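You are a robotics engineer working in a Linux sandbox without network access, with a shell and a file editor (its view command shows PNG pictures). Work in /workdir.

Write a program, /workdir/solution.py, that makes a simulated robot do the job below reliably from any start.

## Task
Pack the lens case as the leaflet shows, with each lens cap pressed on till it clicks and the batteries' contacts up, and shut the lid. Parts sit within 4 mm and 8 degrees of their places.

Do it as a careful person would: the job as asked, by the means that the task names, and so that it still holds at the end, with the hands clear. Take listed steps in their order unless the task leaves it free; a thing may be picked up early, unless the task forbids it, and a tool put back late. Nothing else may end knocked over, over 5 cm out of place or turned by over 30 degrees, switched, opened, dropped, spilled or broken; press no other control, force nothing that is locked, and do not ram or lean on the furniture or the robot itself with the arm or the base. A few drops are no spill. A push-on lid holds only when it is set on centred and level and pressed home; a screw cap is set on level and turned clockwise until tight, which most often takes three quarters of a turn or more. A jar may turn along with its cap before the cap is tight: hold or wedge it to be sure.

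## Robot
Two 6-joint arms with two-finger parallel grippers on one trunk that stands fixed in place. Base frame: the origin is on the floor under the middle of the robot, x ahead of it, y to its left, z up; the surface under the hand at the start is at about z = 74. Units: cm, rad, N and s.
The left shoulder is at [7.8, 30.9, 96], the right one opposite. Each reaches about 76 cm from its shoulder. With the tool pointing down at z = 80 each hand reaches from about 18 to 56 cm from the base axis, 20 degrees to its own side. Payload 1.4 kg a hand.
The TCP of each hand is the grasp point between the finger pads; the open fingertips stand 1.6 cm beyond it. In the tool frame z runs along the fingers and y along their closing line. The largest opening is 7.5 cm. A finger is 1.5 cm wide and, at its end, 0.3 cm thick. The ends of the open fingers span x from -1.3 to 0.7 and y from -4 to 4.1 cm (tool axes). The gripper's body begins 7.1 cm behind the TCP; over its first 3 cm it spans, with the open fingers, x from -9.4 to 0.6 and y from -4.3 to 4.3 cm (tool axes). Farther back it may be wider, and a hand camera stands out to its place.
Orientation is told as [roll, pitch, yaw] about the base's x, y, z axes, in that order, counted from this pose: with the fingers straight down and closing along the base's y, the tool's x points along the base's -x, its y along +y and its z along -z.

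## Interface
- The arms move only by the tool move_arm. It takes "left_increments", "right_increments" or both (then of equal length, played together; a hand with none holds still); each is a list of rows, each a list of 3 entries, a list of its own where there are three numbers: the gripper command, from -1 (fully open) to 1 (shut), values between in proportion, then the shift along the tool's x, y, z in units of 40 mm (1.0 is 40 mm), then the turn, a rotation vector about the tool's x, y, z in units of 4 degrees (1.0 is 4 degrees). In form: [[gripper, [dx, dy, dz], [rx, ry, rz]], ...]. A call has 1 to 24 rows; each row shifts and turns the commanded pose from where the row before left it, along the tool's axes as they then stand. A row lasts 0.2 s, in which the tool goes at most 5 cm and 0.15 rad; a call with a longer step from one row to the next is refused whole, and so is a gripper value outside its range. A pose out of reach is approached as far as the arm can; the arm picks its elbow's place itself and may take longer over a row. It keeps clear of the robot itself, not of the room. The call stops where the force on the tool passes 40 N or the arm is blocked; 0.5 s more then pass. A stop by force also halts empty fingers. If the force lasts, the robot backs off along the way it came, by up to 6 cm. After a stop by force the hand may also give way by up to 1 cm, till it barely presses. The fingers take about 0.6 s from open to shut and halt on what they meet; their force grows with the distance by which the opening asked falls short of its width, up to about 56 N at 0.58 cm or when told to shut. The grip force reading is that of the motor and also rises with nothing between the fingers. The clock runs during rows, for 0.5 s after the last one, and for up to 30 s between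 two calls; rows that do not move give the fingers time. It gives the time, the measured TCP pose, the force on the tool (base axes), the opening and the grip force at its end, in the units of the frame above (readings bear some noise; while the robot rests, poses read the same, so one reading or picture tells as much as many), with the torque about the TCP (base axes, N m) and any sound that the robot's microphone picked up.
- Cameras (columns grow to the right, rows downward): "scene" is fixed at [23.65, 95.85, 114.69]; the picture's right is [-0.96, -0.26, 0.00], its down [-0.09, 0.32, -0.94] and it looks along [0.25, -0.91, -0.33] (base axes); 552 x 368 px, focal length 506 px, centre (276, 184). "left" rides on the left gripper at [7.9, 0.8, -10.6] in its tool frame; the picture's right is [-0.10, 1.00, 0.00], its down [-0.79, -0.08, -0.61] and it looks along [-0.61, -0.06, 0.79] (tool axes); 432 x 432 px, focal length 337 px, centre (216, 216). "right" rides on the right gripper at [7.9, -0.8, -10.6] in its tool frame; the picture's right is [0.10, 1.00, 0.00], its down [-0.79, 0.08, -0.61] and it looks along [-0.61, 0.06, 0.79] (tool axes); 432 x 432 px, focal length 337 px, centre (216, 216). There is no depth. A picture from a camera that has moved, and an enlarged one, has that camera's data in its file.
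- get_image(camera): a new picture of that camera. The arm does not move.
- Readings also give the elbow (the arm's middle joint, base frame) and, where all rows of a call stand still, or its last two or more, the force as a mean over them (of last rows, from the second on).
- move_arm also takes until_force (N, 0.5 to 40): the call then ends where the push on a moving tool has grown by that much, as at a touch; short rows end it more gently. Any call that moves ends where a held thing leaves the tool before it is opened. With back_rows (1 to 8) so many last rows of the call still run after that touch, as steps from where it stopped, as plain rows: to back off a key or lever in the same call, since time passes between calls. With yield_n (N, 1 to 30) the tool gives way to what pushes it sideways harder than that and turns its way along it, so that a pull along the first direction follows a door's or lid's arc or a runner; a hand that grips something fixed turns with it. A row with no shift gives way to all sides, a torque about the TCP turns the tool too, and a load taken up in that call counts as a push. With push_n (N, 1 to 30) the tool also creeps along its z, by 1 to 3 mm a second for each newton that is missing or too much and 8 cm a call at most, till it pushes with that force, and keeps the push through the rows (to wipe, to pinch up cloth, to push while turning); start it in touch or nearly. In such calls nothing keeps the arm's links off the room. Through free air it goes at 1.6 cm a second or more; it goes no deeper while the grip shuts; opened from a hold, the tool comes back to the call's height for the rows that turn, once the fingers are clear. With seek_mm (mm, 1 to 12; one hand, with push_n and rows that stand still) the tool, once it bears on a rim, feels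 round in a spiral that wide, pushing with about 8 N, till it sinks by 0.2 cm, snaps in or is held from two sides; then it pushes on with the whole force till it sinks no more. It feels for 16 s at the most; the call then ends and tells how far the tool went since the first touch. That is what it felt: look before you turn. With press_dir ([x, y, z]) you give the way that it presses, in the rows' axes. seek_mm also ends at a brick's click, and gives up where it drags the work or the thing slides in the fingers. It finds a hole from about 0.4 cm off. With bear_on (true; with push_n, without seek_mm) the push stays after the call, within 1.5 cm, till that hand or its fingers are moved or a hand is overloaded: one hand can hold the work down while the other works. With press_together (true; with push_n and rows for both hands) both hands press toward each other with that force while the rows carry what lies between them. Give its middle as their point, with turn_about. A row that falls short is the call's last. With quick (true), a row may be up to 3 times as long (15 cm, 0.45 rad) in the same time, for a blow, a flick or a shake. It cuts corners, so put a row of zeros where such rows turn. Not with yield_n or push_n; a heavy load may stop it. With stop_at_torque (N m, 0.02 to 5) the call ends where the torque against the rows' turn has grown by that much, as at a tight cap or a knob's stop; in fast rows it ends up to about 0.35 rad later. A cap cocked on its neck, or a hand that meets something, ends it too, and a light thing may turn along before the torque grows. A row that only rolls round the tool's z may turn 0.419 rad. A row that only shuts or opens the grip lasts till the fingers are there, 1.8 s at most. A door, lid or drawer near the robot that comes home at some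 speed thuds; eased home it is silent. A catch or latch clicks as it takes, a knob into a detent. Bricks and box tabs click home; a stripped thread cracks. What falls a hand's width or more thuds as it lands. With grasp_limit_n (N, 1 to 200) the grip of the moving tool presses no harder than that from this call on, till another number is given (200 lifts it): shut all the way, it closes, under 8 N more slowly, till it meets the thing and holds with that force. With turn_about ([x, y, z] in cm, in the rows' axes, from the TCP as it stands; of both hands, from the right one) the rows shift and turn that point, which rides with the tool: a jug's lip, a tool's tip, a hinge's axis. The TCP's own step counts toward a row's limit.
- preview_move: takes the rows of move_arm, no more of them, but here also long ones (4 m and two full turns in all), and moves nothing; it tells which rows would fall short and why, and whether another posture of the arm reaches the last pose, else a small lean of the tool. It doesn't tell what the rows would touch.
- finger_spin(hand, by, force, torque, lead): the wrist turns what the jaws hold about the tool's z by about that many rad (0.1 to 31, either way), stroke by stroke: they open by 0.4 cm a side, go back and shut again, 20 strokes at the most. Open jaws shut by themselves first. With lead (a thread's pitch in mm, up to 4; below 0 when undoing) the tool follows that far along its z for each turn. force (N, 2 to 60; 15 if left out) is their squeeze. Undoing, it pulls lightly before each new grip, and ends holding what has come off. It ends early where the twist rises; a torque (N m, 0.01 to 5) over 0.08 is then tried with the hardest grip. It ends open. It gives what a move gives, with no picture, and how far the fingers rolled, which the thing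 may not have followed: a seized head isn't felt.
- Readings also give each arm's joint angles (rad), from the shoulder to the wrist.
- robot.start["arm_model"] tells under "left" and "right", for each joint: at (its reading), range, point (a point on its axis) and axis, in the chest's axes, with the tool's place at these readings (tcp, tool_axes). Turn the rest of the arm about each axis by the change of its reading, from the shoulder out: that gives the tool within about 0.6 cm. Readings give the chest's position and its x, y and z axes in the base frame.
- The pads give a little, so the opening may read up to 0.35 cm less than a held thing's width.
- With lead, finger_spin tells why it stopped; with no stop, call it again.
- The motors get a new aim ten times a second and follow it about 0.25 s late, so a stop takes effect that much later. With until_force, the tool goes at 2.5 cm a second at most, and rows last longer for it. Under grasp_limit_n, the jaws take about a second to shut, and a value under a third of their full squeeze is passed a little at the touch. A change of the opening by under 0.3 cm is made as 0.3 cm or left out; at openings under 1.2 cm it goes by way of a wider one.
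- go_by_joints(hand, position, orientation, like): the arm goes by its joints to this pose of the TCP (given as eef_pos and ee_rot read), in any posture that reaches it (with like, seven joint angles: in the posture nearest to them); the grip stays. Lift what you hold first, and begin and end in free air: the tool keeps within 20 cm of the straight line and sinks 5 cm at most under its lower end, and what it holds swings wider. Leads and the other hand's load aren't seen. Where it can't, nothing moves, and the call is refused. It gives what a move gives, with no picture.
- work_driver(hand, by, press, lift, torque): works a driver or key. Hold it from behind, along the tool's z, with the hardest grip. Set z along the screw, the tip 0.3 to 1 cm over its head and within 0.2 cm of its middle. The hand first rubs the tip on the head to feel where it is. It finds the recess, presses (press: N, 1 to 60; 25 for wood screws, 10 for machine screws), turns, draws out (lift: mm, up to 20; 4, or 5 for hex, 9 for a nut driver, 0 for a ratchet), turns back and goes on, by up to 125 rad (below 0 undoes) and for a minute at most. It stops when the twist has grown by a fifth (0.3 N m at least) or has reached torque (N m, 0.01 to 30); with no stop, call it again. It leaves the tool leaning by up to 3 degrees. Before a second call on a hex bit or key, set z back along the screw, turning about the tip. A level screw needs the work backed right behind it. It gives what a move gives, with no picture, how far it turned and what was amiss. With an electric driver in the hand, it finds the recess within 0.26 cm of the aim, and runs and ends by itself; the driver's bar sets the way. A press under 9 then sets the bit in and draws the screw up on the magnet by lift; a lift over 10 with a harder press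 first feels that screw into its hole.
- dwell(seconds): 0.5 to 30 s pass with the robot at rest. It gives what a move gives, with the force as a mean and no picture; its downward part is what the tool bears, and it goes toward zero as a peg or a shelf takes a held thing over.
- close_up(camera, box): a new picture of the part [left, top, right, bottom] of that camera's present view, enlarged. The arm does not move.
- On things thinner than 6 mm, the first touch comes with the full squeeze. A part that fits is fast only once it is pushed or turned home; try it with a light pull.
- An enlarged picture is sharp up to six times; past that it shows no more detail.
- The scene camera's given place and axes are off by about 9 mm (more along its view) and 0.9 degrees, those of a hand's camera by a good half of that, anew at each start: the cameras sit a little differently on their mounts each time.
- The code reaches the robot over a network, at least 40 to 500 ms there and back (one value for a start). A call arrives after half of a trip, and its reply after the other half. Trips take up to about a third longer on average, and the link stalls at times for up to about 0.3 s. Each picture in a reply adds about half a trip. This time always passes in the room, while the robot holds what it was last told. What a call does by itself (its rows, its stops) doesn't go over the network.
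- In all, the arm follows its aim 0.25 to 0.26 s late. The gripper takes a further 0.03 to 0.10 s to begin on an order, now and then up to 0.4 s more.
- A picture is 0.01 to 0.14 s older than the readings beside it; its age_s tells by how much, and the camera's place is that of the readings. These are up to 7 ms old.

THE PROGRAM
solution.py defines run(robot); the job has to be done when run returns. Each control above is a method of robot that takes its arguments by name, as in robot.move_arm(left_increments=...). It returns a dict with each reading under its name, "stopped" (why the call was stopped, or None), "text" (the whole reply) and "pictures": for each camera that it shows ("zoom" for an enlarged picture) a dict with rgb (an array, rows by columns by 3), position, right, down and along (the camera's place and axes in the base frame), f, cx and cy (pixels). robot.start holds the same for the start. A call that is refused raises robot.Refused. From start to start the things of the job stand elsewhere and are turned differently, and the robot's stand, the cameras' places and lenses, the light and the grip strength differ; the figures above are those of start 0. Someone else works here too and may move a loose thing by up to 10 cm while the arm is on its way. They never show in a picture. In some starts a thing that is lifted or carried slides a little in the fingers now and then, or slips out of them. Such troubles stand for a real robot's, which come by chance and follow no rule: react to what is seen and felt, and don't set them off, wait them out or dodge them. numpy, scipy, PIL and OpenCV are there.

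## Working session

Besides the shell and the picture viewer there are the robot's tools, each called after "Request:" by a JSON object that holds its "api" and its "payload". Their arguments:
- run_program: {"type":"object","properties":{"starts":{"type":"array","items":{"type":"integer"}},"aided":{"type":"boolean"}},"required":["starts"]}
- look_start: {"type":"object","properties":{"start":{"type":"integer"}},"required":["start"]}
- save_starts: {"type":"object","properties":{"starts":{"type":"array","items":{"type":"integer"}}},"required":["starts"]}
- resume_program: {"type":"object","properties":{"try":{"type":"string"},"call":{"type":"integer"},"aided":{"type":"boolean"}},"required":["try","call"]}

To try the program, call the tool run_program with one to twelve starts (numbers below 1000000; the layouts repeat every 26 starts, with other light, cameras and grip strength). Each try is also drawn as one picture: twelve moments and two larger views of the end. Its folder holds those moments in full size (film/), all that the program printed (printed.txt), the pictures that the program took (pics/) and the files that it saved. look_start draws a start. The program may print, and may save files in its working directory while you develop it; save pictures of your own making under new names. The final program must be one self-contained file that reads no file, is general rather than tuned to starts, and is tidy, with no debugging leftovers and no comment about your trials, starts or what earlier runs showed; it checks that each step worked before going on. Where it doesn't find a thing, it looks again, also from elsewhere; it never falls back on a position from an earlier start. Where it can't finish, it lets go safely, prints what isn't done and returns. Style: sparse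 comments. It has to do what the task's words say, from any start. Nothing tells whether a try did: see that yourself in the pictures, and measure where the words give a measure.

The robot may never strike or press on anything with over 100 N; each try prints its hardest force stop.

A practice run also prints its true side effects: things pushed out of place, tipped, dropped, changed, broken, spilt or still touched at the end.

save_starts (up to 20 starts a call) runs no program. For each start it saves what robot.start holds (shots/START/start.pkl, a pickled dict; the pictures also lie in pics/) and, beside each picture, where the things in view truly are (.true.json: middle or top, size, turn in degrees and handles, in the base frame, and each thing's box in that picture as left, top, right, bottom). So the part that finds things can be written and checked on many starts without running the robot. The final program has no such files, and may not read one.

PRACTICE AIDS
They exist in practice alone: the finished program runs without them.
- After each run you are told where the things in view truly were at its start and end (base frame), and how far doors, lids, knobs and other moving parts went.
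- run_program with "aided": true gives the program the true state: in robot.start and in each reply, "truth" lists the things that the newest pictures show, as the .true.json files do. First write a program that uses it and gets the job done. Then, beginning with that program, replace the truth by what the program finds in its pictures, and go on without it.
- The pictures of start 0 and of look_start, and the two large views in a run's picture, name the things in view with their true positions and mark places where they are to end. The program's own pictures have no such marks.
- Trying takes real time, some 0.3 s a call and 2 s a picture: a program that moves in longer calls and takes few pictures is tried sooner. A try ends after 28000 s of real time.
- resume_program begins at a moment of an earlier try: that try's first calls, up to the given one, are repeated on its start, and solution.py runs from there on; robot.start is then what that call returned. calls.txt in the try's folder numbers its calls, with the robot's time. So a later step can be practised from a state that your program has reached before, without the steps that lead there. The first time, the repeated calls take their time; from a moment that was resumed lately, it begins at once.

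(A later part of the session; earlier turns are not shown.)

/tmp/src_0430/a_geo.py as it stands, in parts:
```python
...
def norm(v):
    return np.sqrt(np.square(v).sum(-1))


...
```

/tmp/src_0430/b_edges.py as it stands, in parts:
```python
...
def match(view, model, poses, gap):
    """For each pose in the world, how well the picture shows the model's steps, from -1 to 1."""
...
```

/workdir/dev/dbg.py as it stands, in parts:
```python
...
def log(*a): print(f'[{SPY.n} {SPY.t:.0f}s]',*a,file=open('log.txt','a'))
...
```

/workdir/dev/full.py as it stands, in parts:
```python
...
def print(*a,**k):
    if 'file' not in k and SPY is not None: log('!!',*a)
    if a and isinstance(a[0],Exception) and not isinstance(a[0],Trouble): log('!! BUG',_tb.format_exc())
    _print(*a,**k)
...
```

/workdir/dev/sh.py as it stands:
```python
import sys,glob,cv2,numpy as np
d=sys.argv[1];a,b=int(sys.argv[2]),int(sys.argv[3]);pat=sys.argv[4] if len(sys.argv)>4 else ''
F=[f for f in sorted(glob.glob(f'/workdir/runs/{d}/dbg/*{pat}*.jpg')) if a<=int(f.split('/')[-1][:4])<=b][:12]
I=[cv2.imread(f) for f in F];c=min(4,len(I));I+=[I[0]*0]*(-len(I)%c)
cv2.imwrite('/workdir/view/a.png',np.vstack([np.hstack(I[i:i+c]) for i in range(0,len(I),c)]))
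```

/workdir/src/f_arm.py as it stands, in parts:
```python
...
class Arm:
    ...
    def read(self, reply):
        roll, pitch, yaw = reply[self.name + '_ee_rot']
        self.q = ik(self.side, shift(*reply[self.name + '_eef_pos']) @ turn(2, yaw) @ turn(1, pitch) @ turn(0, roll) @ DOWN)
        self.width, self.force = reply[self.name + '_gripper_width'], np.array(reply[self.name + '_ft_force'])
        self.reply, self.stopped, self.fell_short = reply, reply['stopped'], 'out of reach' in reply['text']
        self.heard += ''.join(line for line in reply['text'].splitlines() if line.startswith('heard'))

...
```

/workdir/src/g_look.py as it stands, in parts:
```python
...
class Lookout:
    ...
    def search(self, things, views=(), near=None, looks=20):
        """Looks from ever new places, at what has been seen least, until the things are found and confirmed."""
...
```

```bash
cd /workdir; cat src/g_look.py
```

```text
# Finding things.

SWEEP = [(heading, *joints) for headings, joints in (((0.4, 0, -0.4, -0.8), (-0.2, 1.8, 1.48, 0, 0)),
                                                     ((-0.8, -0.4, 0, 0.4), (0.25, 1.25, 1.48, 0, 0)),
                                                     ((0.2, -0.15, -0.5, -0.85), (0.58, 0.92, 1.45, -0.25, 1.57)))
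         for heading in headings]
CELLS = np.c_[tuple(grid(np.arange(23, 78, 2.5), np.arange(-55, 56, 2.5), [TABLE + 1.4]))]


class Lookout:
    def __init__(self, robot):
        self.world, self.must_search, self.peeked = World(), False, False
        self.arms = [Arm(robot, self.world, side) for side in (-1, 1)]
        self.arms[0].other, self.arms[1].other = self.arms[::-1]

    def use(self, arm):
        if not arm.other.parked:
            arm.other.travel(arm.other.park)

    def view(self, arm, points=None):
        view = arm.look(points)
        view.hide_gripper()
        return view

    def sweep(self, arm, offset):
        """Pictures of the table from well above it, and those that show how the camera sits against the fingers."""
        self.use(arm)
        views = []
        for q in SWEEP:
            arm.travel((q + offset * np.array([1, 0, 0, 0, 0, 2])) * [arm.side, 1, 1, 1, arm.side, arm.side])
            views.append(arm.look())
        blend = copy.copy(views[0])
        blend.log = np.mean([view.log for view in views], 0)
        fingers = next(([view.without([])] for view in [blend] + views if self.world.see_fingers(view)), [])
        for view in views:
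            view.hide_gripper()
        return views, fingers

    def survey(self):
        world, views, fingers = self.world, [], []
        for arm in self.arms:
            arm.go(shift(z=max(102 - arm.tool[2, 3], 0)) @ arm.tool, 2.5)
        for offset in (0, -0.2):
            for arm in self.arms:
                table, own = self.sweep(arm, offset)
                views, fingers = table + views, own + fingers
            if world.search_case(views[::2]) or world.search_case(views[1::2]):
                break
        else:
            raise Trouble('the case was not found')
        world.calibrate(views, fingers)
        world.search_leaflet(views)
        for arm in self.arms[::-1]:
            self.use(arm)
            for y in (10, 35) if world.leaflet is None else ():
                views += self.view_of(arm, np.array([[68, y * arm.side, TABLE + 7]]), (), 45)
                world.search_leaflet(views)
            for roll in (-1.0, 0.0, 1.0):
                views += self.view_of(arm, apply(world.case, CASE_EDGES.place[::5]), ('case',), 30, roll)
        world.calibrate(views, fingers)
        world.search_leaflet(views)
        self.search([t for t in world.parts if t.kind != 'filter'] + [world.rack], views, looks=8)
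        world.measure_table(views)

    def view_of(self, arm, points, skip, distance, roll=None, enlarged=None):
        """Moves to where the points show well and takes a picture: a list of one view, or of none."""
        q, middle = arm.postures(6000), points.mean(0)
        q = q[arm.sees(q, middle[None], [])[:, 0]]
        ray = (arm.tool_at(q) @ arm.mount)[:, :3, 3] - middle
        shown = arm.sees(q, points, self.world.solids(skip)).mean(1)
        cost = 12 * (1 - shown) + np.abs(norm(ray) - distance) / 5 + np.abs(np.arccos(unit(ray)[:, 2]) - 0.45) * 4
        cost += norm((q - arm.q) * LEVER) / 40 if roll is None else 2 * np.abs(q[:, 5] - roll) + np.abs(q[:, 4])
        return [self.view(arm, enlarged)] if arm.go_to_best(q, np.where(shown > 0.25, cost, np.inf)) else []

    def cells(self):
        return CELLS + (self.world.floor(CELLS) - TABLE)[:, None] * EZ

    def cover(self, view):
        eye, cells = view.pose[:3, 3], self.cells()
        shown = np.isfinite(view.colours(shift(), cells)[:, 0]) & self.world.in_sight(eye, cells, margin=1.0)
        return shown * np.clip((55 - norm(cells - eye)) / 25, 0, 0.8)

    def search(self, things, views=(), near=None, looks=20):
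        """Looks from ever new places, at what has been seen least, until the things are found and confirmed."""
        world, fits, views = self.world, [], list(views)
        wanted = np.ones(len(CELLS)) if near is None else 0.03 + (norm(CELLS[:, :2] - near[:2]) < 12)
        wanted = wanted * np.clip((76 - np.minimum(*[norm(CELLS[:, :2] - [6, y]) for y in (30, -30)])) / 8, 0, 1)
        for left in range(looks, -1, -1):
            for view in views:
                fits += world.sightings(view, [t for t in things if t.pose is None])
                wanted *= 1 - self.cover(view)
            for thing, votes in world.assign(fits, things):
                place = thing.pose[:2, 3]
                if votes < 0.9 and not self.confirm(thing):
                    thing.pose, fits = None, [f for f in fits if f.thing.name != thing.name
                                              or norm(f.world[:2, 3] - place) > 1.5]
            if all(t.pose is not None for t in things):
                return True
            wanted *= np.min([s.distance(CELLS) for s in world.solids()], 0) > 1
            views = self.view_most(wanted) if left else []
        return False

    def view_most(self, wanted):
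        big, options = [s for s in self.world.solids() if isinstance(s.owner, str)], []
        best = np.argsort(-wanted)[:250]
        cells = self.cells()[best]
        for arm in self.arms:
            if arm.held is None:
                q = arm.postures(3000)
                q = q[(arm.gaps(q, arm.obstacles()) > [3, 8.5]).all(1)]
                reach = norm(cells - (arm.tool_at(q) @ arm.mount)[:, None, :3, 3])
                gain = (arm.sees(q, cells, big) * np.clip((55 - reach) / 25, 0, 0.8)) @ wanted[best]
                options.append((gain.max() * (1 if arm.parked else 1.3), arm, q, gain))
        _, arm, q, gain = max(options, key=lambda option: option[0])
        self.use(arm)
        return [self.view(arm)] if arm.go_to_best(q, -gain) else []

    def search_tumbled(self, part, looks, within):
        world, tried = self.world, []
        wanted = np.exp(-np.square(norm(CELLS[:, :2] - part.last_pose[:2, 3]) / within))
        for _ in range(looks):
            for view in self.view_most(wanted):
                wanted *= 1 - self.cover(view)
                for pose in world.tumbled_sightings(view, part, within + 3)[:3]:
                    place = (pose @ part.middle)[:3, 3]
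                    if not world.proved_empty(place) and sum(norm(place[:2] - other) < 2 for other in tried) < 2:
                        tried.append(place[:2])
                        if self.make_out(part, pose):
                            return

    def two_views(self, part, points, enlarged):
        """Close pictures of the points from two sides, as far as the arms can get them."""
        count = 0
        for arm, roll in itertools.product(self.nearest_arms(points.mean(0)), (-1.0, 1.0)):
            if count < 2:
                self.use(arm)
                for view in self.view_of(arm, points, self.world.mates(part), 22, roll, enlarged):
                    count += 1
                    yield view

    def make_out(self, part, guess):
        part.pose = guess
        around = (guess @ part.middle)[:3, 3] + np.vstack([np.eye(3), -np.eye(3)]) * (norm(part.size) / 2 + 2.2)
        views = list(self.two_views(part, part.solid().corners(), around))
        if not (views and self.world.make_out(views, part)):
            part.pose = None
        return part.pose is not None

    def search_missing(self):
        """Looks for what hasn't been found or has gone: near its last place first, then farther off."""
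        world = self.world
        for looks, within in ((4, 11), (12, 30)):
            standing = [t for t in world.missing() if not t.tumbled and t.kind != 'filter']
            last = [t.last_pose for t in standing if t.last_pose is not None] + [world.case @ shift(y=HINGE + 9)]
            self.search(standing, near=last[0][:3, 3], looks=looks)
            for part in world.missing():
                if part.last_pose is not None and part is not world.rack and not self.dropped_in(part):
                    self.search_tumbled(part, looks // 2 + 2, within)
        self.must_search = False

    def dropped_in(self, part):
        """Whether a part that left the fingers over its pocket has slid home by itself."""
        for seat in self.world.free_seats(part) if part.kind != 'cap' else ():
            pose = self.world.case @ seat
            if norm(pose[:2, 3] - part.last_pose[:2, 3]) < 2.5 and sum(self.seat_verdicts(part, seat)) == 2:
                part.pose, part.seat, part.tumbled = pose, seat, False
        return part.seat is not None

    def seat_verdicts(self, part, seat):
        solid = part.solid(self.world.case @ seat)
        for view in self.two_views(part, solid.corners()[solid.corners()[:, 2] > FOAM], solid.corners(1)):
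            self.world.see_case(self.view(view.arm))
            yield self.world.seated(view, part, seat)

    def nearest_arms(self, point):
        """The arms to look with, one after the other."""
        arms = sorted(self.arms, key=lambda arm: -arm.side * point[1])
        return arms[0], arms[0] if abs(point[1]) > 20 else arms[1]

    def confirm(self, thing):
        for arm in self.nearest_arms(thing.pose[:3, 3]):
            self.use(arm)
            if self.view_of(arm, thing.solid().corners(), (thing,), 24) and self.inspect(arm, thing) is not None:
                return True
        return False

    def inspect(self, arm, thing, within=1.2):
        """Refines a resting thing's pose from an enlarged picture. Gives the pose as this hand sees it, or None."""
        world = self.world
        seen = thing if thing.slot is None else world.rack
        view = self.view(arm, np.vstack([seen.solid().corners(within), thing.solid().corners(within)]))
        fit = world.refit_tumbled(view, thing, within) if thing.tumbled else world.refit(view, seen, seen.pose, within)
        if fit is None or not thing.tumbled and fit.merit < 0.32:
            return None
        lower = seen.pose[2, 3] - fit.world[2, 3]
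        world.move(seen, shift(z=lower * is_square(fit.world)) @ fit.world if thing.tumbled else level(fit.world, TABLE))
        return fit.world if thing.tumbled else shift(z=-lower) @ thing.pose
```

```bash
cd /workdir; python - <<'E'
import json
last={}
for l in open('runs/051_start58/truth.jsonl'):
    n,t,d=json.loads(l)
    for x in d:
        if x['name'] in('lens case','filter rack'):
            v=(x['centre'],x['yaw'])
            if last.get(x['name'])!=v: print(n,t,x['name'],v)
            last[x['name']]=v
E
grep -n 'rack\|filter' runs/051_start58/log.txt | cut -c1-170; sed -n '/^8[0-9] /,+1p' runs/051_start58/trace.txt | cut -c1-200 | head -30
```

```text
0 0 lens case ([43.2, 3.2, 75.9], -89.0)
0 0 filter rack ([51.6, 31.3, 75.0], -57.0)
82 177.0 lens case ([38.6, 8.4, 75.9], -95.0)
100 221.4 lens case ([39.0, 8.4, 75.9], -96.0)
109 244.1 lens case ([39.3, 9.0, 75.9], -94.0)
111 247.6 lens case ([39.6, 10.3, 76.2], -89.0)
112 248.6 lens case ([39.6, 10.3, 76.3], -89.0)
114 251.7 lens case ([39.6, 10.3, 75.9], -89.0)
118 269.1 lens case ([39.6, 10.3, 76.1], -89.0)
120 270.9 lens case ([39.7, 10.3, 76.5], -89.0)
123 274.7 lens case ([39.6, 10.3, 75.9], -89.0)
143 321.3 lens case ([39.7, 10.4, 75.9], -89.0)
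144 323.0 lens case ([39.9, 10.6, 75.9], -88.0)
146 327.3 lens case ([40.4, 10.7, 75.9], -87.0)
146 327.3 filter rack ([51.6, 31.5, 75.0], -57.0)
161 358.8 lens case ([40.3, 10.6, 75.9], -87.0)
162 360.5 lens case ([38.1, 8.2, 75.9], -85.0)
102:[367 709s]   search True [('red cap', 1.32), ('orange filter', 0.74), ('blue filter', 0.99), ('grey filter', 0.96), ('rack', 0.96)] leaflet True
103:[367 709s]   search True [('red cap', 1.32), ('orange filter', 0.74), ('blue filter', 0.99), ('grey filter', 0.96), ('rack', 0.96)] leaflet True
109:[379 729s]   search True [('orange filter', 0.74), ('blue filter', 0.99), ('grey filter', 0.96), ('rack', 0.96)] leaflet True
110:[379 729s]   search True [('orange filter', 0.74), ('blue filter', 0.99), ('grey filter', 0.96), ('rack', 0.96)] leaflet True
120:[408 784s] MOVE blue filter left tilt 8 8 lean 0 0 cost 1.4 from [49.98 35.32] err 0.99 SEAT
121:[413 796s]   refit rack m0.40 s0.64 moved [ 0.94 -0.08  0.1 ]
129:[437 831s] MOVE grey filter left tilt 8 8 lean 0 0 cost 1.4 from [53.22 31.72] err 0.34 SEAT
130:[441 840s]   refit rack m0.35 s0.56 moved [-0.03 -0.11  0.15]
138:[463 874s] MOVE orange filter left tilt 56 56 lean 0 0 cost 8.1 from [55.45 28.07] err 0.24 SEAT
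140:[469 885s]   refit rack m0.29 s0.49 moved [ 0.26 -0.66  0.03]
141:[469 885s] !! the rack is not where it was thought to be
143:[477 901s]   refit rack m0.73 s0.80 moved [-0.21  0.08  0.19]
146:[477 901s] MOVE orange filter left tilt 56 56 lean 0 0 cost 8.1 from [55.45 28.1 ] err 0.21 SEAT
147:[480 908s]   refit rack m0.26 s0.36 moved [ 0.41 -1.04 -0.05]
148:[480 908s] !! the rack is not where it was thought to be
150:[488 917s]   refit rack m0.55 s0.80 moved [0.12 0.02 0.26]
153:[488 917s] MOVE orange filter left tilt 56 56 lean 0 0 cost 8.6 from [55.6  27.89] err 0.47 SEAT
154:[491 922s]   refit rack m0.24 s0.35 moved [ 0.24 -0.77 -0.02]
155:[491 922s] !! the rack is not where it was thought to be
157:[499 935s]   refit rack m0.87 s0.95 moved [-0.13 -0.06  0.37]
160:[499 935s] MOVE orange filter left tilt 56 56 lean 0 0 cost 8.4 from [55.19 27.92] err 0.38 SEAT
161:[503 944s]   refit rack m0.36 s0.56 moved [ 0.45 -0.23  0.2 ]
81 171.7 right 3 at [ 65.47 -12.   103.76] off [ 0.12  0.14 -0.47] F [-5.1 -2.9 -2.3] w 0.0 {}
      q [ 0.39  0.84  0.64  0.97  0.05 -1.81] lead [ 0.  0. -0.  0.  0. -0.] 
82 177.0 right 22 at [41.55 -6.85 84.62] off [0.27 0.02 0.22] F [-1.8 -0.9  0.2] w 0.0 {}
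      q [ 0.61  0.82  1.19  1.1   0.04 -0.04] lead [ 0.  0. -0.  0.  0. -0.] 
84 179.6 right 8 at [41.1  -6.92 79.94] off [-0.2  -0.04 -0.06] F [-2.2 -1.3  0.3] w 0.0 {}
      q [ 0.61  0.88  1.29  0.96  0.04 -0.03] lead [ 0.01  0.    0.01 -0.    0.    0.  ] 
85 181.8 right 8 at [41.19 -6.85 79.44] off [-0.08 -0.    2.14] F [-1.4 -1.8  9.5] w 0.0 {}
      q [ 0.61  0.89  1.29  0.95  0.04 -0.03] lead [ 0.    0.    0.   -0.01 -0.    0.  ] 
86 183.5 right 5 at [41.18 -6.84 79.56] off [-0.01  0.01  0.12] F [-0.1  0.7  1.7] w 0.0 {}
      q [ 0.61  0.89  1.29  0.95  0.04 -0.02] lead [ 0.    0.    0.   -0.01 -0.    0.  ] 
87 185.6 right 7 at [41.14 -6.91 81.79] off [-0.05 -0.06 -0.77] F [ 0.9  0.2 -0.8] w 0.0 {}
      q [ 0.61  0.86  1.24  1.03  0.04 -0.03] lead [ 0.    0.    0.   -0.01 -0.    0.  ] 
88 187.4 right 6 at [41.08 -6.88 85.94] off [-0.08  0.01 -0.06] F [-0.8  0.2 -1.3] w 0.0 {}
      q [ 0.61  0.82  1.14  1.17  0.04 -0.03] lead [ 0.   -0.01  0.    0.   -0.    0.  ] 
89 193.8 right 3 at [41.11 -6.86 85.97] off [0.03 0.02 0.03] F [-0.4 -0.1 -1. ] w 0.0 {}
      q [ 0.61  0.82  1.14  1.17  0.04 -0.03] lead [ 0.   -0.02  0.    0.   -0.    0.  ] 
```

```bash
cd /workdir; python dev/sh.py 051_start58 465 505 refit; cat > dev/jumps.py <<'E'
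import json,glob,re,numpy as np,sys
for r in sorted(glob.glob('/workdir/runs/*/truth.jsonl')):
    d0=r.rsplit('/',1)[0]
    try: L=open(d0+'/log.txt').read().splitlines()
    except: continue
    moves=[(int(re.match(r'\[(\d+)',l).group(1)),l.split('MOVE')[1][:26]) for l in L if 'MOVE' in l and l.startswith('[')]
    if len(moves)<8: continue
    tr={}
    try:
        for l in open(d0+'/trace.txt'):
            m=re.match(r'(\d+) (\S+) (left|right) \d+ at \[(.*?)\]',l)
            if m: tr[int(m.group(1))]=np.array(m.group(4).split(),float)
    except: pass
    last={};out=[];touched=set()
    for l in open(r):
        n,t,d=json.loads(l)
        for x in d:
            nm=x['name']
            if nm in('camera battery','lens case lid'): continue
            c=np.array(x['centre'])
            if nm in last and nm not in touched and np.linalg.norm((c-last[nm][0])[:2])>1.0:
                touched.add(nm)
                mv=[m for m in moves if m[0]<=n]
                ks=[k for k in tr if last[nm][1]<=k<=n]
                near=min([np.linalg.norm(tr[k]-last[nm][0]) for k in ks] or [99])
                if abs(c[2]-last[nm][0][2])<0.15 and near>(4.5 if nm!='lens case' else 0): out.append(f"{nm[:12]} n{last[nm][1]}-{n} d{np.linalg.norm((c-last[nm][0])[:2]):.1f} near{near:.0f} #{len(mv)} [{mv[-1][1] if mv else ''}]")
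            elif nm in last and abs(c[2]-last[nm][0][2])>0.5: touched.add(nm)
            last[nm]=(c,n)
    print(d0.split('/')[-1],' | '.join(o for o in out if not (o.startswith('lens case') and float(re.search(r' d([\d.]+)',o).group(1))<2.6)))
E
python dev/jumps.py | cut -c1-260 | tail -45
```

```text
028_start0 lens case n99-100 d2.6 near9 #1 [ drag right [10.3 -4. ] [-]
028_start1 white-ringed n97-98 d9.9 near8 #2 [ white lens right tilt 32 ]
028_start2 yellow-ringe n112-113 d8.5 near7 #4 [ yellow lens right tilt 8 ]
028_start4 lens case n125-126 d3.5 near8 #5 [ drag right [11.18  4.2 ] ]
028_start5 
028_start6 lens case n99-100 d4.1 near11 #1 [ drag right [10.3 -4. ] [0]
029_start11 
029_start12 
029_start13 
029_start14 yellow-ringe n77-78 d5.2 near7 #1 [ yellow lens left tilt 0 c]
029_start15 
029_start7 red-ringed l n91-92 d7.1 near7 #2 [ red lens right tilt 16 co]
029_start8 
029_start9 
031_start8 
032_start20 
034_start13 
034_start16 
034_start17 
034_start18 
034_start19 white-ringed n191-192 d8.8 near8 #7 [ white lens left tilt 32 c]
034_start21 
034_start22 
034_start9 lens case n78-79 d2.6 near9 #1 [ drag right [11.18  4.2 ] ]
037_start1 
039_start2 
043_start25 
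046_start10 
047_start10 lens case n476-477 d8.5 near13 #3 [ drag right [10.3 -4. ] [-] | red-ringed l n476-477 d7.7 near24 #3 [ drag right [10.3 -4. ] [-] | yellow-ringe n476-477 d7.4 near18 #3 [ drag right [10.3 -4. ] [-] | green-ringed n476-477 d7.3 near12 #3 [ drag rig
050_start49 yellow-ringe n265-266 d9.1 near7 #11 [ yellow lens left tilt 16 ]
050_start51 
051_start53 
051_start54 
051_start55 
051_start56 
051_start57 
051_start58 lens case n81-82 d6.9 near13 #1 [ drag right [10.3 -4. ] [0]
```

View /workdir/view/a.png

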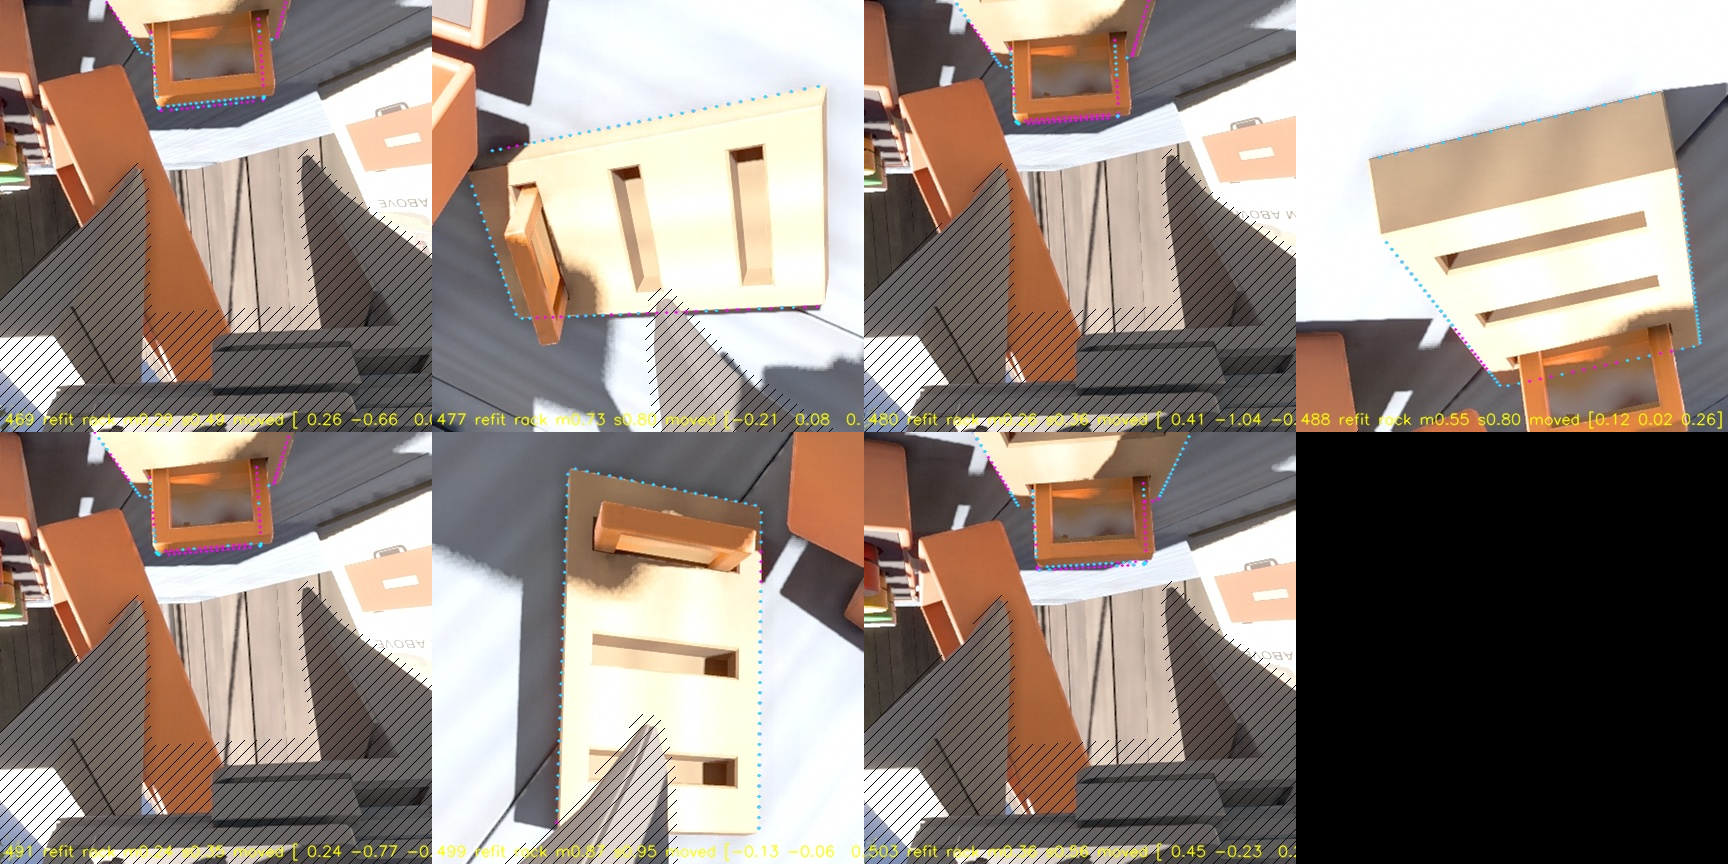

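```bash
cd /workdir; cat runs/0[45]*/log.txt runs/03[4-9]*/log.txt | grep -o 'sight missed [A-Za-z]*' | sort | uniq -c; grep -B3 'sight missed True' runs/05*/log.txt runs/04*/log.txt | cut -c1-150 | head -50; cat dev/full.py; sed -n 80,140p dev/dbg.py; grep -n -A8 'def hover\|def rise' src/h_plan.py
```

```text
    469 sight missed False
      3 sight missed True
def _tilt(T): return round(np.degrees(np.arccos(np.clip(-T[2,2],-1,1))))
def _nm(s,m):
    if m is None: return
    if isinstance(m,Drag): log('MOVE drag',m.arm.name,m.pocket,m.way,m.length,'from',s.world.case[:2,3],round(yaw_of(s.world.case)/DEG),'to',m.poses[-1][:2,3],round(yaw_of(m.poses[-1])/DEG))
    elif isinstance(m,Swing): log('MOVE lid',m.arm.name,round(m.goal/DEG),round(m.cost,1),m.way)
    else: log('MOVE',m.part.name,m.arm.name,'tilt',_tilt(m.part.pose@m.grip),_tilt(m.pose@m.grip),'lean',round(lean_of(m.part.pose)/DEG),round(lean_of(m.pose)/DEG),'cost',round(m.cost,1),'from',m.part.pose[:2,3],'err',true_err(m.part),'SEAT' if m.seat is not None else f'aside {m.pose[:2,3]}')
_next=Packer.next_move
def _n(s):
    save_state(s);m=_next(s);_nm(s,m);return m
Packer.next_move=_n
def _truth(part,seat):
    if 'lens case' not in SPY.truth or not true_poses(part): return ''
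    P=min([inv(true_case()@seat)@P for P in true_poses(part)],key=lambda P:norm(P[:3,3]))
    return f"TRUE {P[:3,3]} yaw {round(wrap(yaw_of(P),np.pi)/DEG) if part.period else 0} tilt {[t['tilt'] for t in SPY.truth[tname(part)]]}"
def _ins(s,r,arm,target,height): log('  IN',r,f'h {height():.2f}',arm.force,_truth(arm.held,s.move.seat))
traced(Hands,'slide_in',_ins);traced(Hands,'press_on',_ins)
traced(Hands,'sight',lambda s,r,arm,seat:log('  sight missed',r[1],'elbow %.2f'%(arm.q[2]-BEND),'est',(inv(r[0])@arm.tool@arm.hold)[:3,3],_truth(arm.held,seat)))
traced(Hands,'see_lid',lambda s,r,arm:log('  lid',round(s.world.lid/DEG,1),[t['now'] for t in SPY.truth.get('lens case lid',[])]))
traced(Hands,'find_case',lambda s,r:log('  case',s.world.case[:2,3],round(yaw_of(s.world.case)/DEG),(true_case()[:2,3],round(yaw_of(true_case())/DEG)) if SPY.truth else ''))
traced(Lookout,'search',lambda s,r,*a,**k:log('  search',r,[(t.name,true_err(t)) for t in s.world.parts+[s.world.rack] if t.seat is None and (true_err(t) in('none',) or true_err(t)!='?' and true_err(t)>0.7)],'leaflet',s.world.leaflet is not None))
def _seat(s,r,view,part,seat):
    snap(view,[(part.close,inv(view.pose)@s.case@seat,[])],f'seat {r}');dump(view,'seat',part=part.name,seat=seat)
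    log(f'  seat {r}',_truth(part,seat))
traced(World,'seated',_seat)
def _tt(part):
    G=JOB.world.case@inv(true_case()) if 'lens case' in SPY.truth else shift()
    return [(apply(G,np.array([t['centre']]))[0].round(1).tolist(),t['tilt']) for t in SPY.truth.get(tname(part),[])]
def _pp(part,T): return ((T@part.middle)[:3,3].round(1).tolist(),round(lean_of(T)/DEG))
def _ts(s,r,view,part,within):
    snap(view,[(part.any_side(24),inv(view.pose)@T,[]) for T in r],'fallen '+part.name);dump(view,'fallen',part=part.name,last=part.last_pose,within=within)
    log('  sightings',part.name,[_pp(part,T) for T in r],'TRUE',_tt(part))
traced(World,'tumbled_sightings',_ts)
_mo=World.make_out
def _m(s,views,part):
    guess=part.pose;r=_mo(s,views,part);log('  totals',[round(match(s.without_others(v,part),part.any_side(24),part.pose[None],0.048)[0],2) for v in views[-1:]])
    for v in views: snap(v,[(part.any_side(24),inv(v.pose)@part.pose,[])],f'fallzoom {r}');dump(v,'fallzoom',part=part.name,guess=guess)
    log('  make_out',r,_pp(part,part.pose),'tumbled',part.tumbled,'TRUE',_tt(part));return r
World.make_out=_m
def _rt(s,r,view,part,within):
    f=getattr(view,'last',None);snap(view,[(part.any_side(48),inv(view.pose)@(r.world if r else part.pose),[])],f'refitT {r.support if r else 0:.2f}');dump(view,'refitT',part=part.name)
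    log('  refitT',(round(r.support,2),r.count,_pp(part,r.world)) if r else None,'was',_pp(part,part.pose),'TRUE',_tt(part))
traced(World,'refit_tumbled',_rt)
traced(World,'measure_table',lambda s,r,v:log('  table',s.table.ravel(),'cal',s.calibration.x[3:]*np.tile([57.3]*6+[1,1,1,57.3,57.3,57.3]*2,2)))
_rec=Packer.recover
def _r(s,a):
    if not a.parked: log('RECOVER')
    _rec(s,a)
Packer.recover=_r
_run=run
def run(robot):
    global SPY,JOB
    SPY=Spy(robot);init=Packer.__init__
    def new(s,r):
        global JOB
        init(s,r);JOB=s
    Packer.__init__=new
    if RESUME:
        j=load_state(Packer,robot,RESUME);Packer.__new__=lambda c,r:j;Packer.__init__=lambda s,r:None;j.survey=lambda:None
    try: _run(SPY)
    except Exception: _tb.print_exc(file=_sys.stdout)
    log('END cpu',round(_time.process_time()))
import sys as _sys
RESUME=None
_print=print
def print(*a,**k):
    if 'file' not in k and SPY is not None: log('!!',*a)
    if a and isinstance(a[0],Exception) and not isinstance(a[0],Trouble): log('!! BUG',_tb.format_exc())
    _print(*a,**k)
_look=Arm.look
def _lk(s,*a):
    n=SPY.n;v=_look(s,*a)
    if SPY.n>n+1: log('  retook',(SPY.n-n-1)//2,'elbow %.2f'%(s.q[2]-BEND))
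    return v
Arm.look=_lk
_ch=Hands.check_hold
def _check(s,arm,view=None):
    old=arm.hold;view=view or s.view(arm,arm.held.solid(arm.tool@arm.hold).corners(0.6));r=_ch(s,arm,view);f=view.last;new=arm.hold
    snap(view,[(f.model,f.pose,f.index)],f'hold s{f.support:.2f} n{f.count}');dump(view,'hold',part=arm.held.name,first=arm.first_hold,old=old,new=new)
    d=to_twist(shift(z=-1.1)@new@inv(arm.first_hold)@shift(z=1.1))
    log(f'  hold s{f.support:.2f} n{f.count} w{arm.width} shift',d[:3],'turn',d[3:]/DEG);return r
Hands.check_hold=_check
_sc=World.see_case
def _see(s,view):
    r=_sc(s,view)
    if s.table is not None: dump(view,'case',case=r)
    return r
World.see_case=_see
51:def hover(tool, height):
52-    """The tool drawn back, halfway between straight up and along its fingers."""
53-    way = EZ - tool[..., :3, 2]
54-    return shift(*np.moveaxis(way / way[..., 2:] * np.asarray(height)[..., None], -1, 0)) @ tool
55-
56-
57:def hover_height(tool):
58-    return np.maximum(TABLE + 8.6 - tool[..., 2, 3], 3.5)
59-
60-
61-def strain(arm, stations, solids, width):
62-    """How awkward it is to work through each column of tool poses; infinite where it can't be done."""
63-    q = arm.joints(np.array(stations))
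64-    room, cost = slack(q).min(0), np.full(q.shape[1:-1], np.inf)
65-    for opening in np.unique(np.round(width, 1)):
--
86:def rise(part):
87-    return 3.0 if part.kind == 'cap' else DEPTH + 3.5
88-
89-
90-def place_strain(arm, part, pose, solids):
91-    tool = pose @ grips(part)
92-    cost = strain(arm, [shift(z=k * rise(part)) @ tool for k in (0, 0.5, 1)], solids, breadth(part, grips(part)) + 1.0)
93-    if part.kind == 'cap':
94-        # A hand that gives way sideways when it presses down would drag the cap off centre.
```

```bash
cd /workdir; for s in 53 56; do grep -n 'green cap' runs/051_start$s/log.txt | cut -c1-150 | head -8; python - <<E
import json
last=None
for l in open('runs/051_start$s/truth.jsonl'):
    n,t,d=json.loads(l)
    for x in d:
        if x['name']=='green lens cap':
            if last!=x['centre']: print(n,x['centre'])
            last=x['centre']
E
done 2>&1 | head -50; grep -n 'green lens \|battery' runs/051_start55/log.txt | cut -c1-150 | head -30;  grep -n 'red cap' runs/051_start58/log.txt | cut -c1-150 | head -30
```

```text
54:[238 470s] MOVE green cap right tilt 8 8 lean 0 0 cost 1.3 from [ 27.21 -47.99] err 0.42 SEAT
55:[241 478s]   refit green cap m0.90 s0.96 moved [-0.13 -0.14 -0.09]
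56:[245 488s] !! the green cap is not where it was thought to be
58:[253 502s]   refit green cap m0.51 s0.77 moved [ 0.2   0.17 -0.  ]
88:[330 649s] MOVE green cap right tilt 8 8 lean 0 0 cost 1.4 from [ 25.83 -54.81] err 0.68 SEAT
89:[335 667s]   refit green cap m0.67 s0.89 moved [ 0.08  0.09 -0.33]
5 [27.8, -47.9, 74.7]
242 [26.7, -54.1, 74.7]
245 [26.5, -54.3, 74.7]
343 [26.8, -54.3, 74.7]
344 [26.9, -53.5, 76.0]
346 [40.6, -28.7, 89.5]
347 [42.7, -5.6, 83.5]
350 [42.8, -5.7, 82.0]
353 [42.8, -5.7, 81.5]
354 [42.7, -5.8, 80.7]
355 [42.6, -5.8, 80.0]
356 [42.7, -5.8, 79.9]
357 [42.7, -5.7, 79.9]
358 [42.7, -5.8, 79.9]
8:[83 162s] MOVE green cap right tilt 16 16 lean 0 0 cost 3.4 from [ 40.86 -31.15] err 0.41 aside [ 28.71 -47.44]
9:[87 171s]   refit green cap m0.79 s0.96 moved [-0.01 -0.15 -0.16]
10:[91 180s] !! the green cap is not where it was thought to be
85:[306 549s] MOVE green cap right tilt 8 8 lean 0 0 cost 2.5 from [ 46.08 -36.33] err 0.45 SEAT
86:[310 562s]   refit green cap m0.90 s0.95 moved [-0.16 -0.14 -0.17]
0 [41.0, -31.0, 74.7]
88 [46.0, -36.3, 74.7]
314 [45.9, -36.0, 74.7]
315 [45.7, -36.0, 76.3]
317 [55.8, -35.8, 94.4]
318 [47.4, -15.4, 90.7]
319 [46.3, -15.8, 83.1]
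322 [46.5, -15.7, 82.6]
323 [46.1, -15.9, 82.1]
326 [46.1, -15.8, 81.7]
327 [46.1, -15.8, 80.9]
328 [46.0, -15.7, 80.0]
329 [46.0, -15.6, 80.0]
330 [46.0, -15.7, 79.9]
332 [46.1, -15.7, 79.9]
36:[155 329s] MOVE green lens left tilt 0 0 lean 0 0 cost 3.7 from [39.91 30.84] err 0.51 aside [37.44 13.88]
37:[159 341s]   refit green lens m0.95 s1.00 moved [ 0.1   0.12 -0.28]
40:[172 365s]   refit green lens m0.90 s0.96 moved [-0.07  0.09 -0.19]
41:[172 365s] MOVE green lens right tilt 24 24 lean 0 0 cost 1.8 from [37.39 13.97] err 0.27 SEAT
42:[176 377s]   refit green lens NONE
43:[176 377s] !! the green lens is not where it was thought to be
45:[187 398s]   refit green lens m0.61 s0.82 moved [ 0.08  0.29 -0.15]
48:[187 398s] MOVE green lens right tilt 40 40 lean 0 0 cost 3.6 from [42.28 20.45] err 0.29 SEAT
49:[191 410s]   refit green lens m0.89 s0.97 moved [ 0.29 -0.02 -0.1 ]
120:[392 815s] MOVE battery right tilt 0 0 lean 0 0 cost 1.5 from [ 41.19 -37.69] err 0.32 SEAT
121:[396 826s]   refit battery m1.00 s1.00 moved [-0.13 -0.02 -0.26]
129:[414 859s] MOVE battery right tilt 8 8 lean 0 0 cost 1.5 from [ 42.21 -25.68] err 0.23 SEAT
130:[417 866s]   refit battery m1.00 s1.00 moved [ 0.08 -0.15 -0.23]
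133:[425 881s] !! the battery has slipped out
135:[428 886s]   search True [('battery', 'none')] leaflet True
136:[430 890s]   sightings battery [([42.2, -26.0, 76.4], 0), ([42.2, -26.2, 76.6], 180)] TRUE [([48.6, -16.5, 77.4], 0), ([41.9, -25.9, 76.6], 0)]
137:[434 904s]   refit battery m0.71 s0.98 moved [-0.02  0.14 -0.1 ]
138:[434 904s]   refit battery NONE
143:[440 924s]   sightings battery [([42.5, -26.3, 76.2], 89), ([41.6, -29.1, 76.2], 87)] TRUE [([48.6, -16.5, 77.4], 0), ([41.9, -25.9, 76.6], 0)]
147:[444 937s] MOVE battery right tilt 8 8 lean 0 0 cost 1.8 from [ 42.21 -26.04] err 0.35 SEAT
148:[447 947s]   refit battery m0.92 s0.97 moved [-0.36 -0.01 -0.18]
3:[80 162s]   refit red cap m0.92 s0.98 moved [0.13 0.08 0.32]
98:[358 689s] MOVE red cap right tilt 50 50 lean 0 0 cost 6.6 from [70.64 -6.03] err 0.86 SEAT
99:[362 701s]   refit red cap m0.21 s0.45 moved [ 1.21 -0.05  0.11]
100:[362 701s] !! the red cap is not where it was thought to be
102:[367 709s]   search True [('red cap', 1.32), ('orange filter', 0.74), ('blue filter', 0.99), ('grey filter', 0.96), ('rack', 0.96)] leaflet True
103:[367 709s]   search True [('red cap', 1.32), ('orange filter', 0.74), ('blue filter', 0.99), ('grey filter', 0.96), ('rack', 0.96)] leaflet True
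104:[367 709s] MOVE red cap right tilt 50 50 lean 0 0 cost 7.1 from [71.57 -5.82] err 1.32 SEAT
105:[371 718s]   refit red cap m0.15 s0.34 moved [ 0.89 -0.07  0.05]
106:[371 718s] !! the red cap is not where it was thought to be
108:[379 729s]   refit red cap m1.00 s1.00 moved [-0.09 -0.25  0.33]
111:[379 729s] MOVE red cap right tilt 50 50 lean 0 0 cost 6.7 from [71.23 -6.38] err 0.66 SEAT
112:[382 737s]   refit red cap m0.94 s0.97 moved [ 0.03 -0.08  0.44]
```

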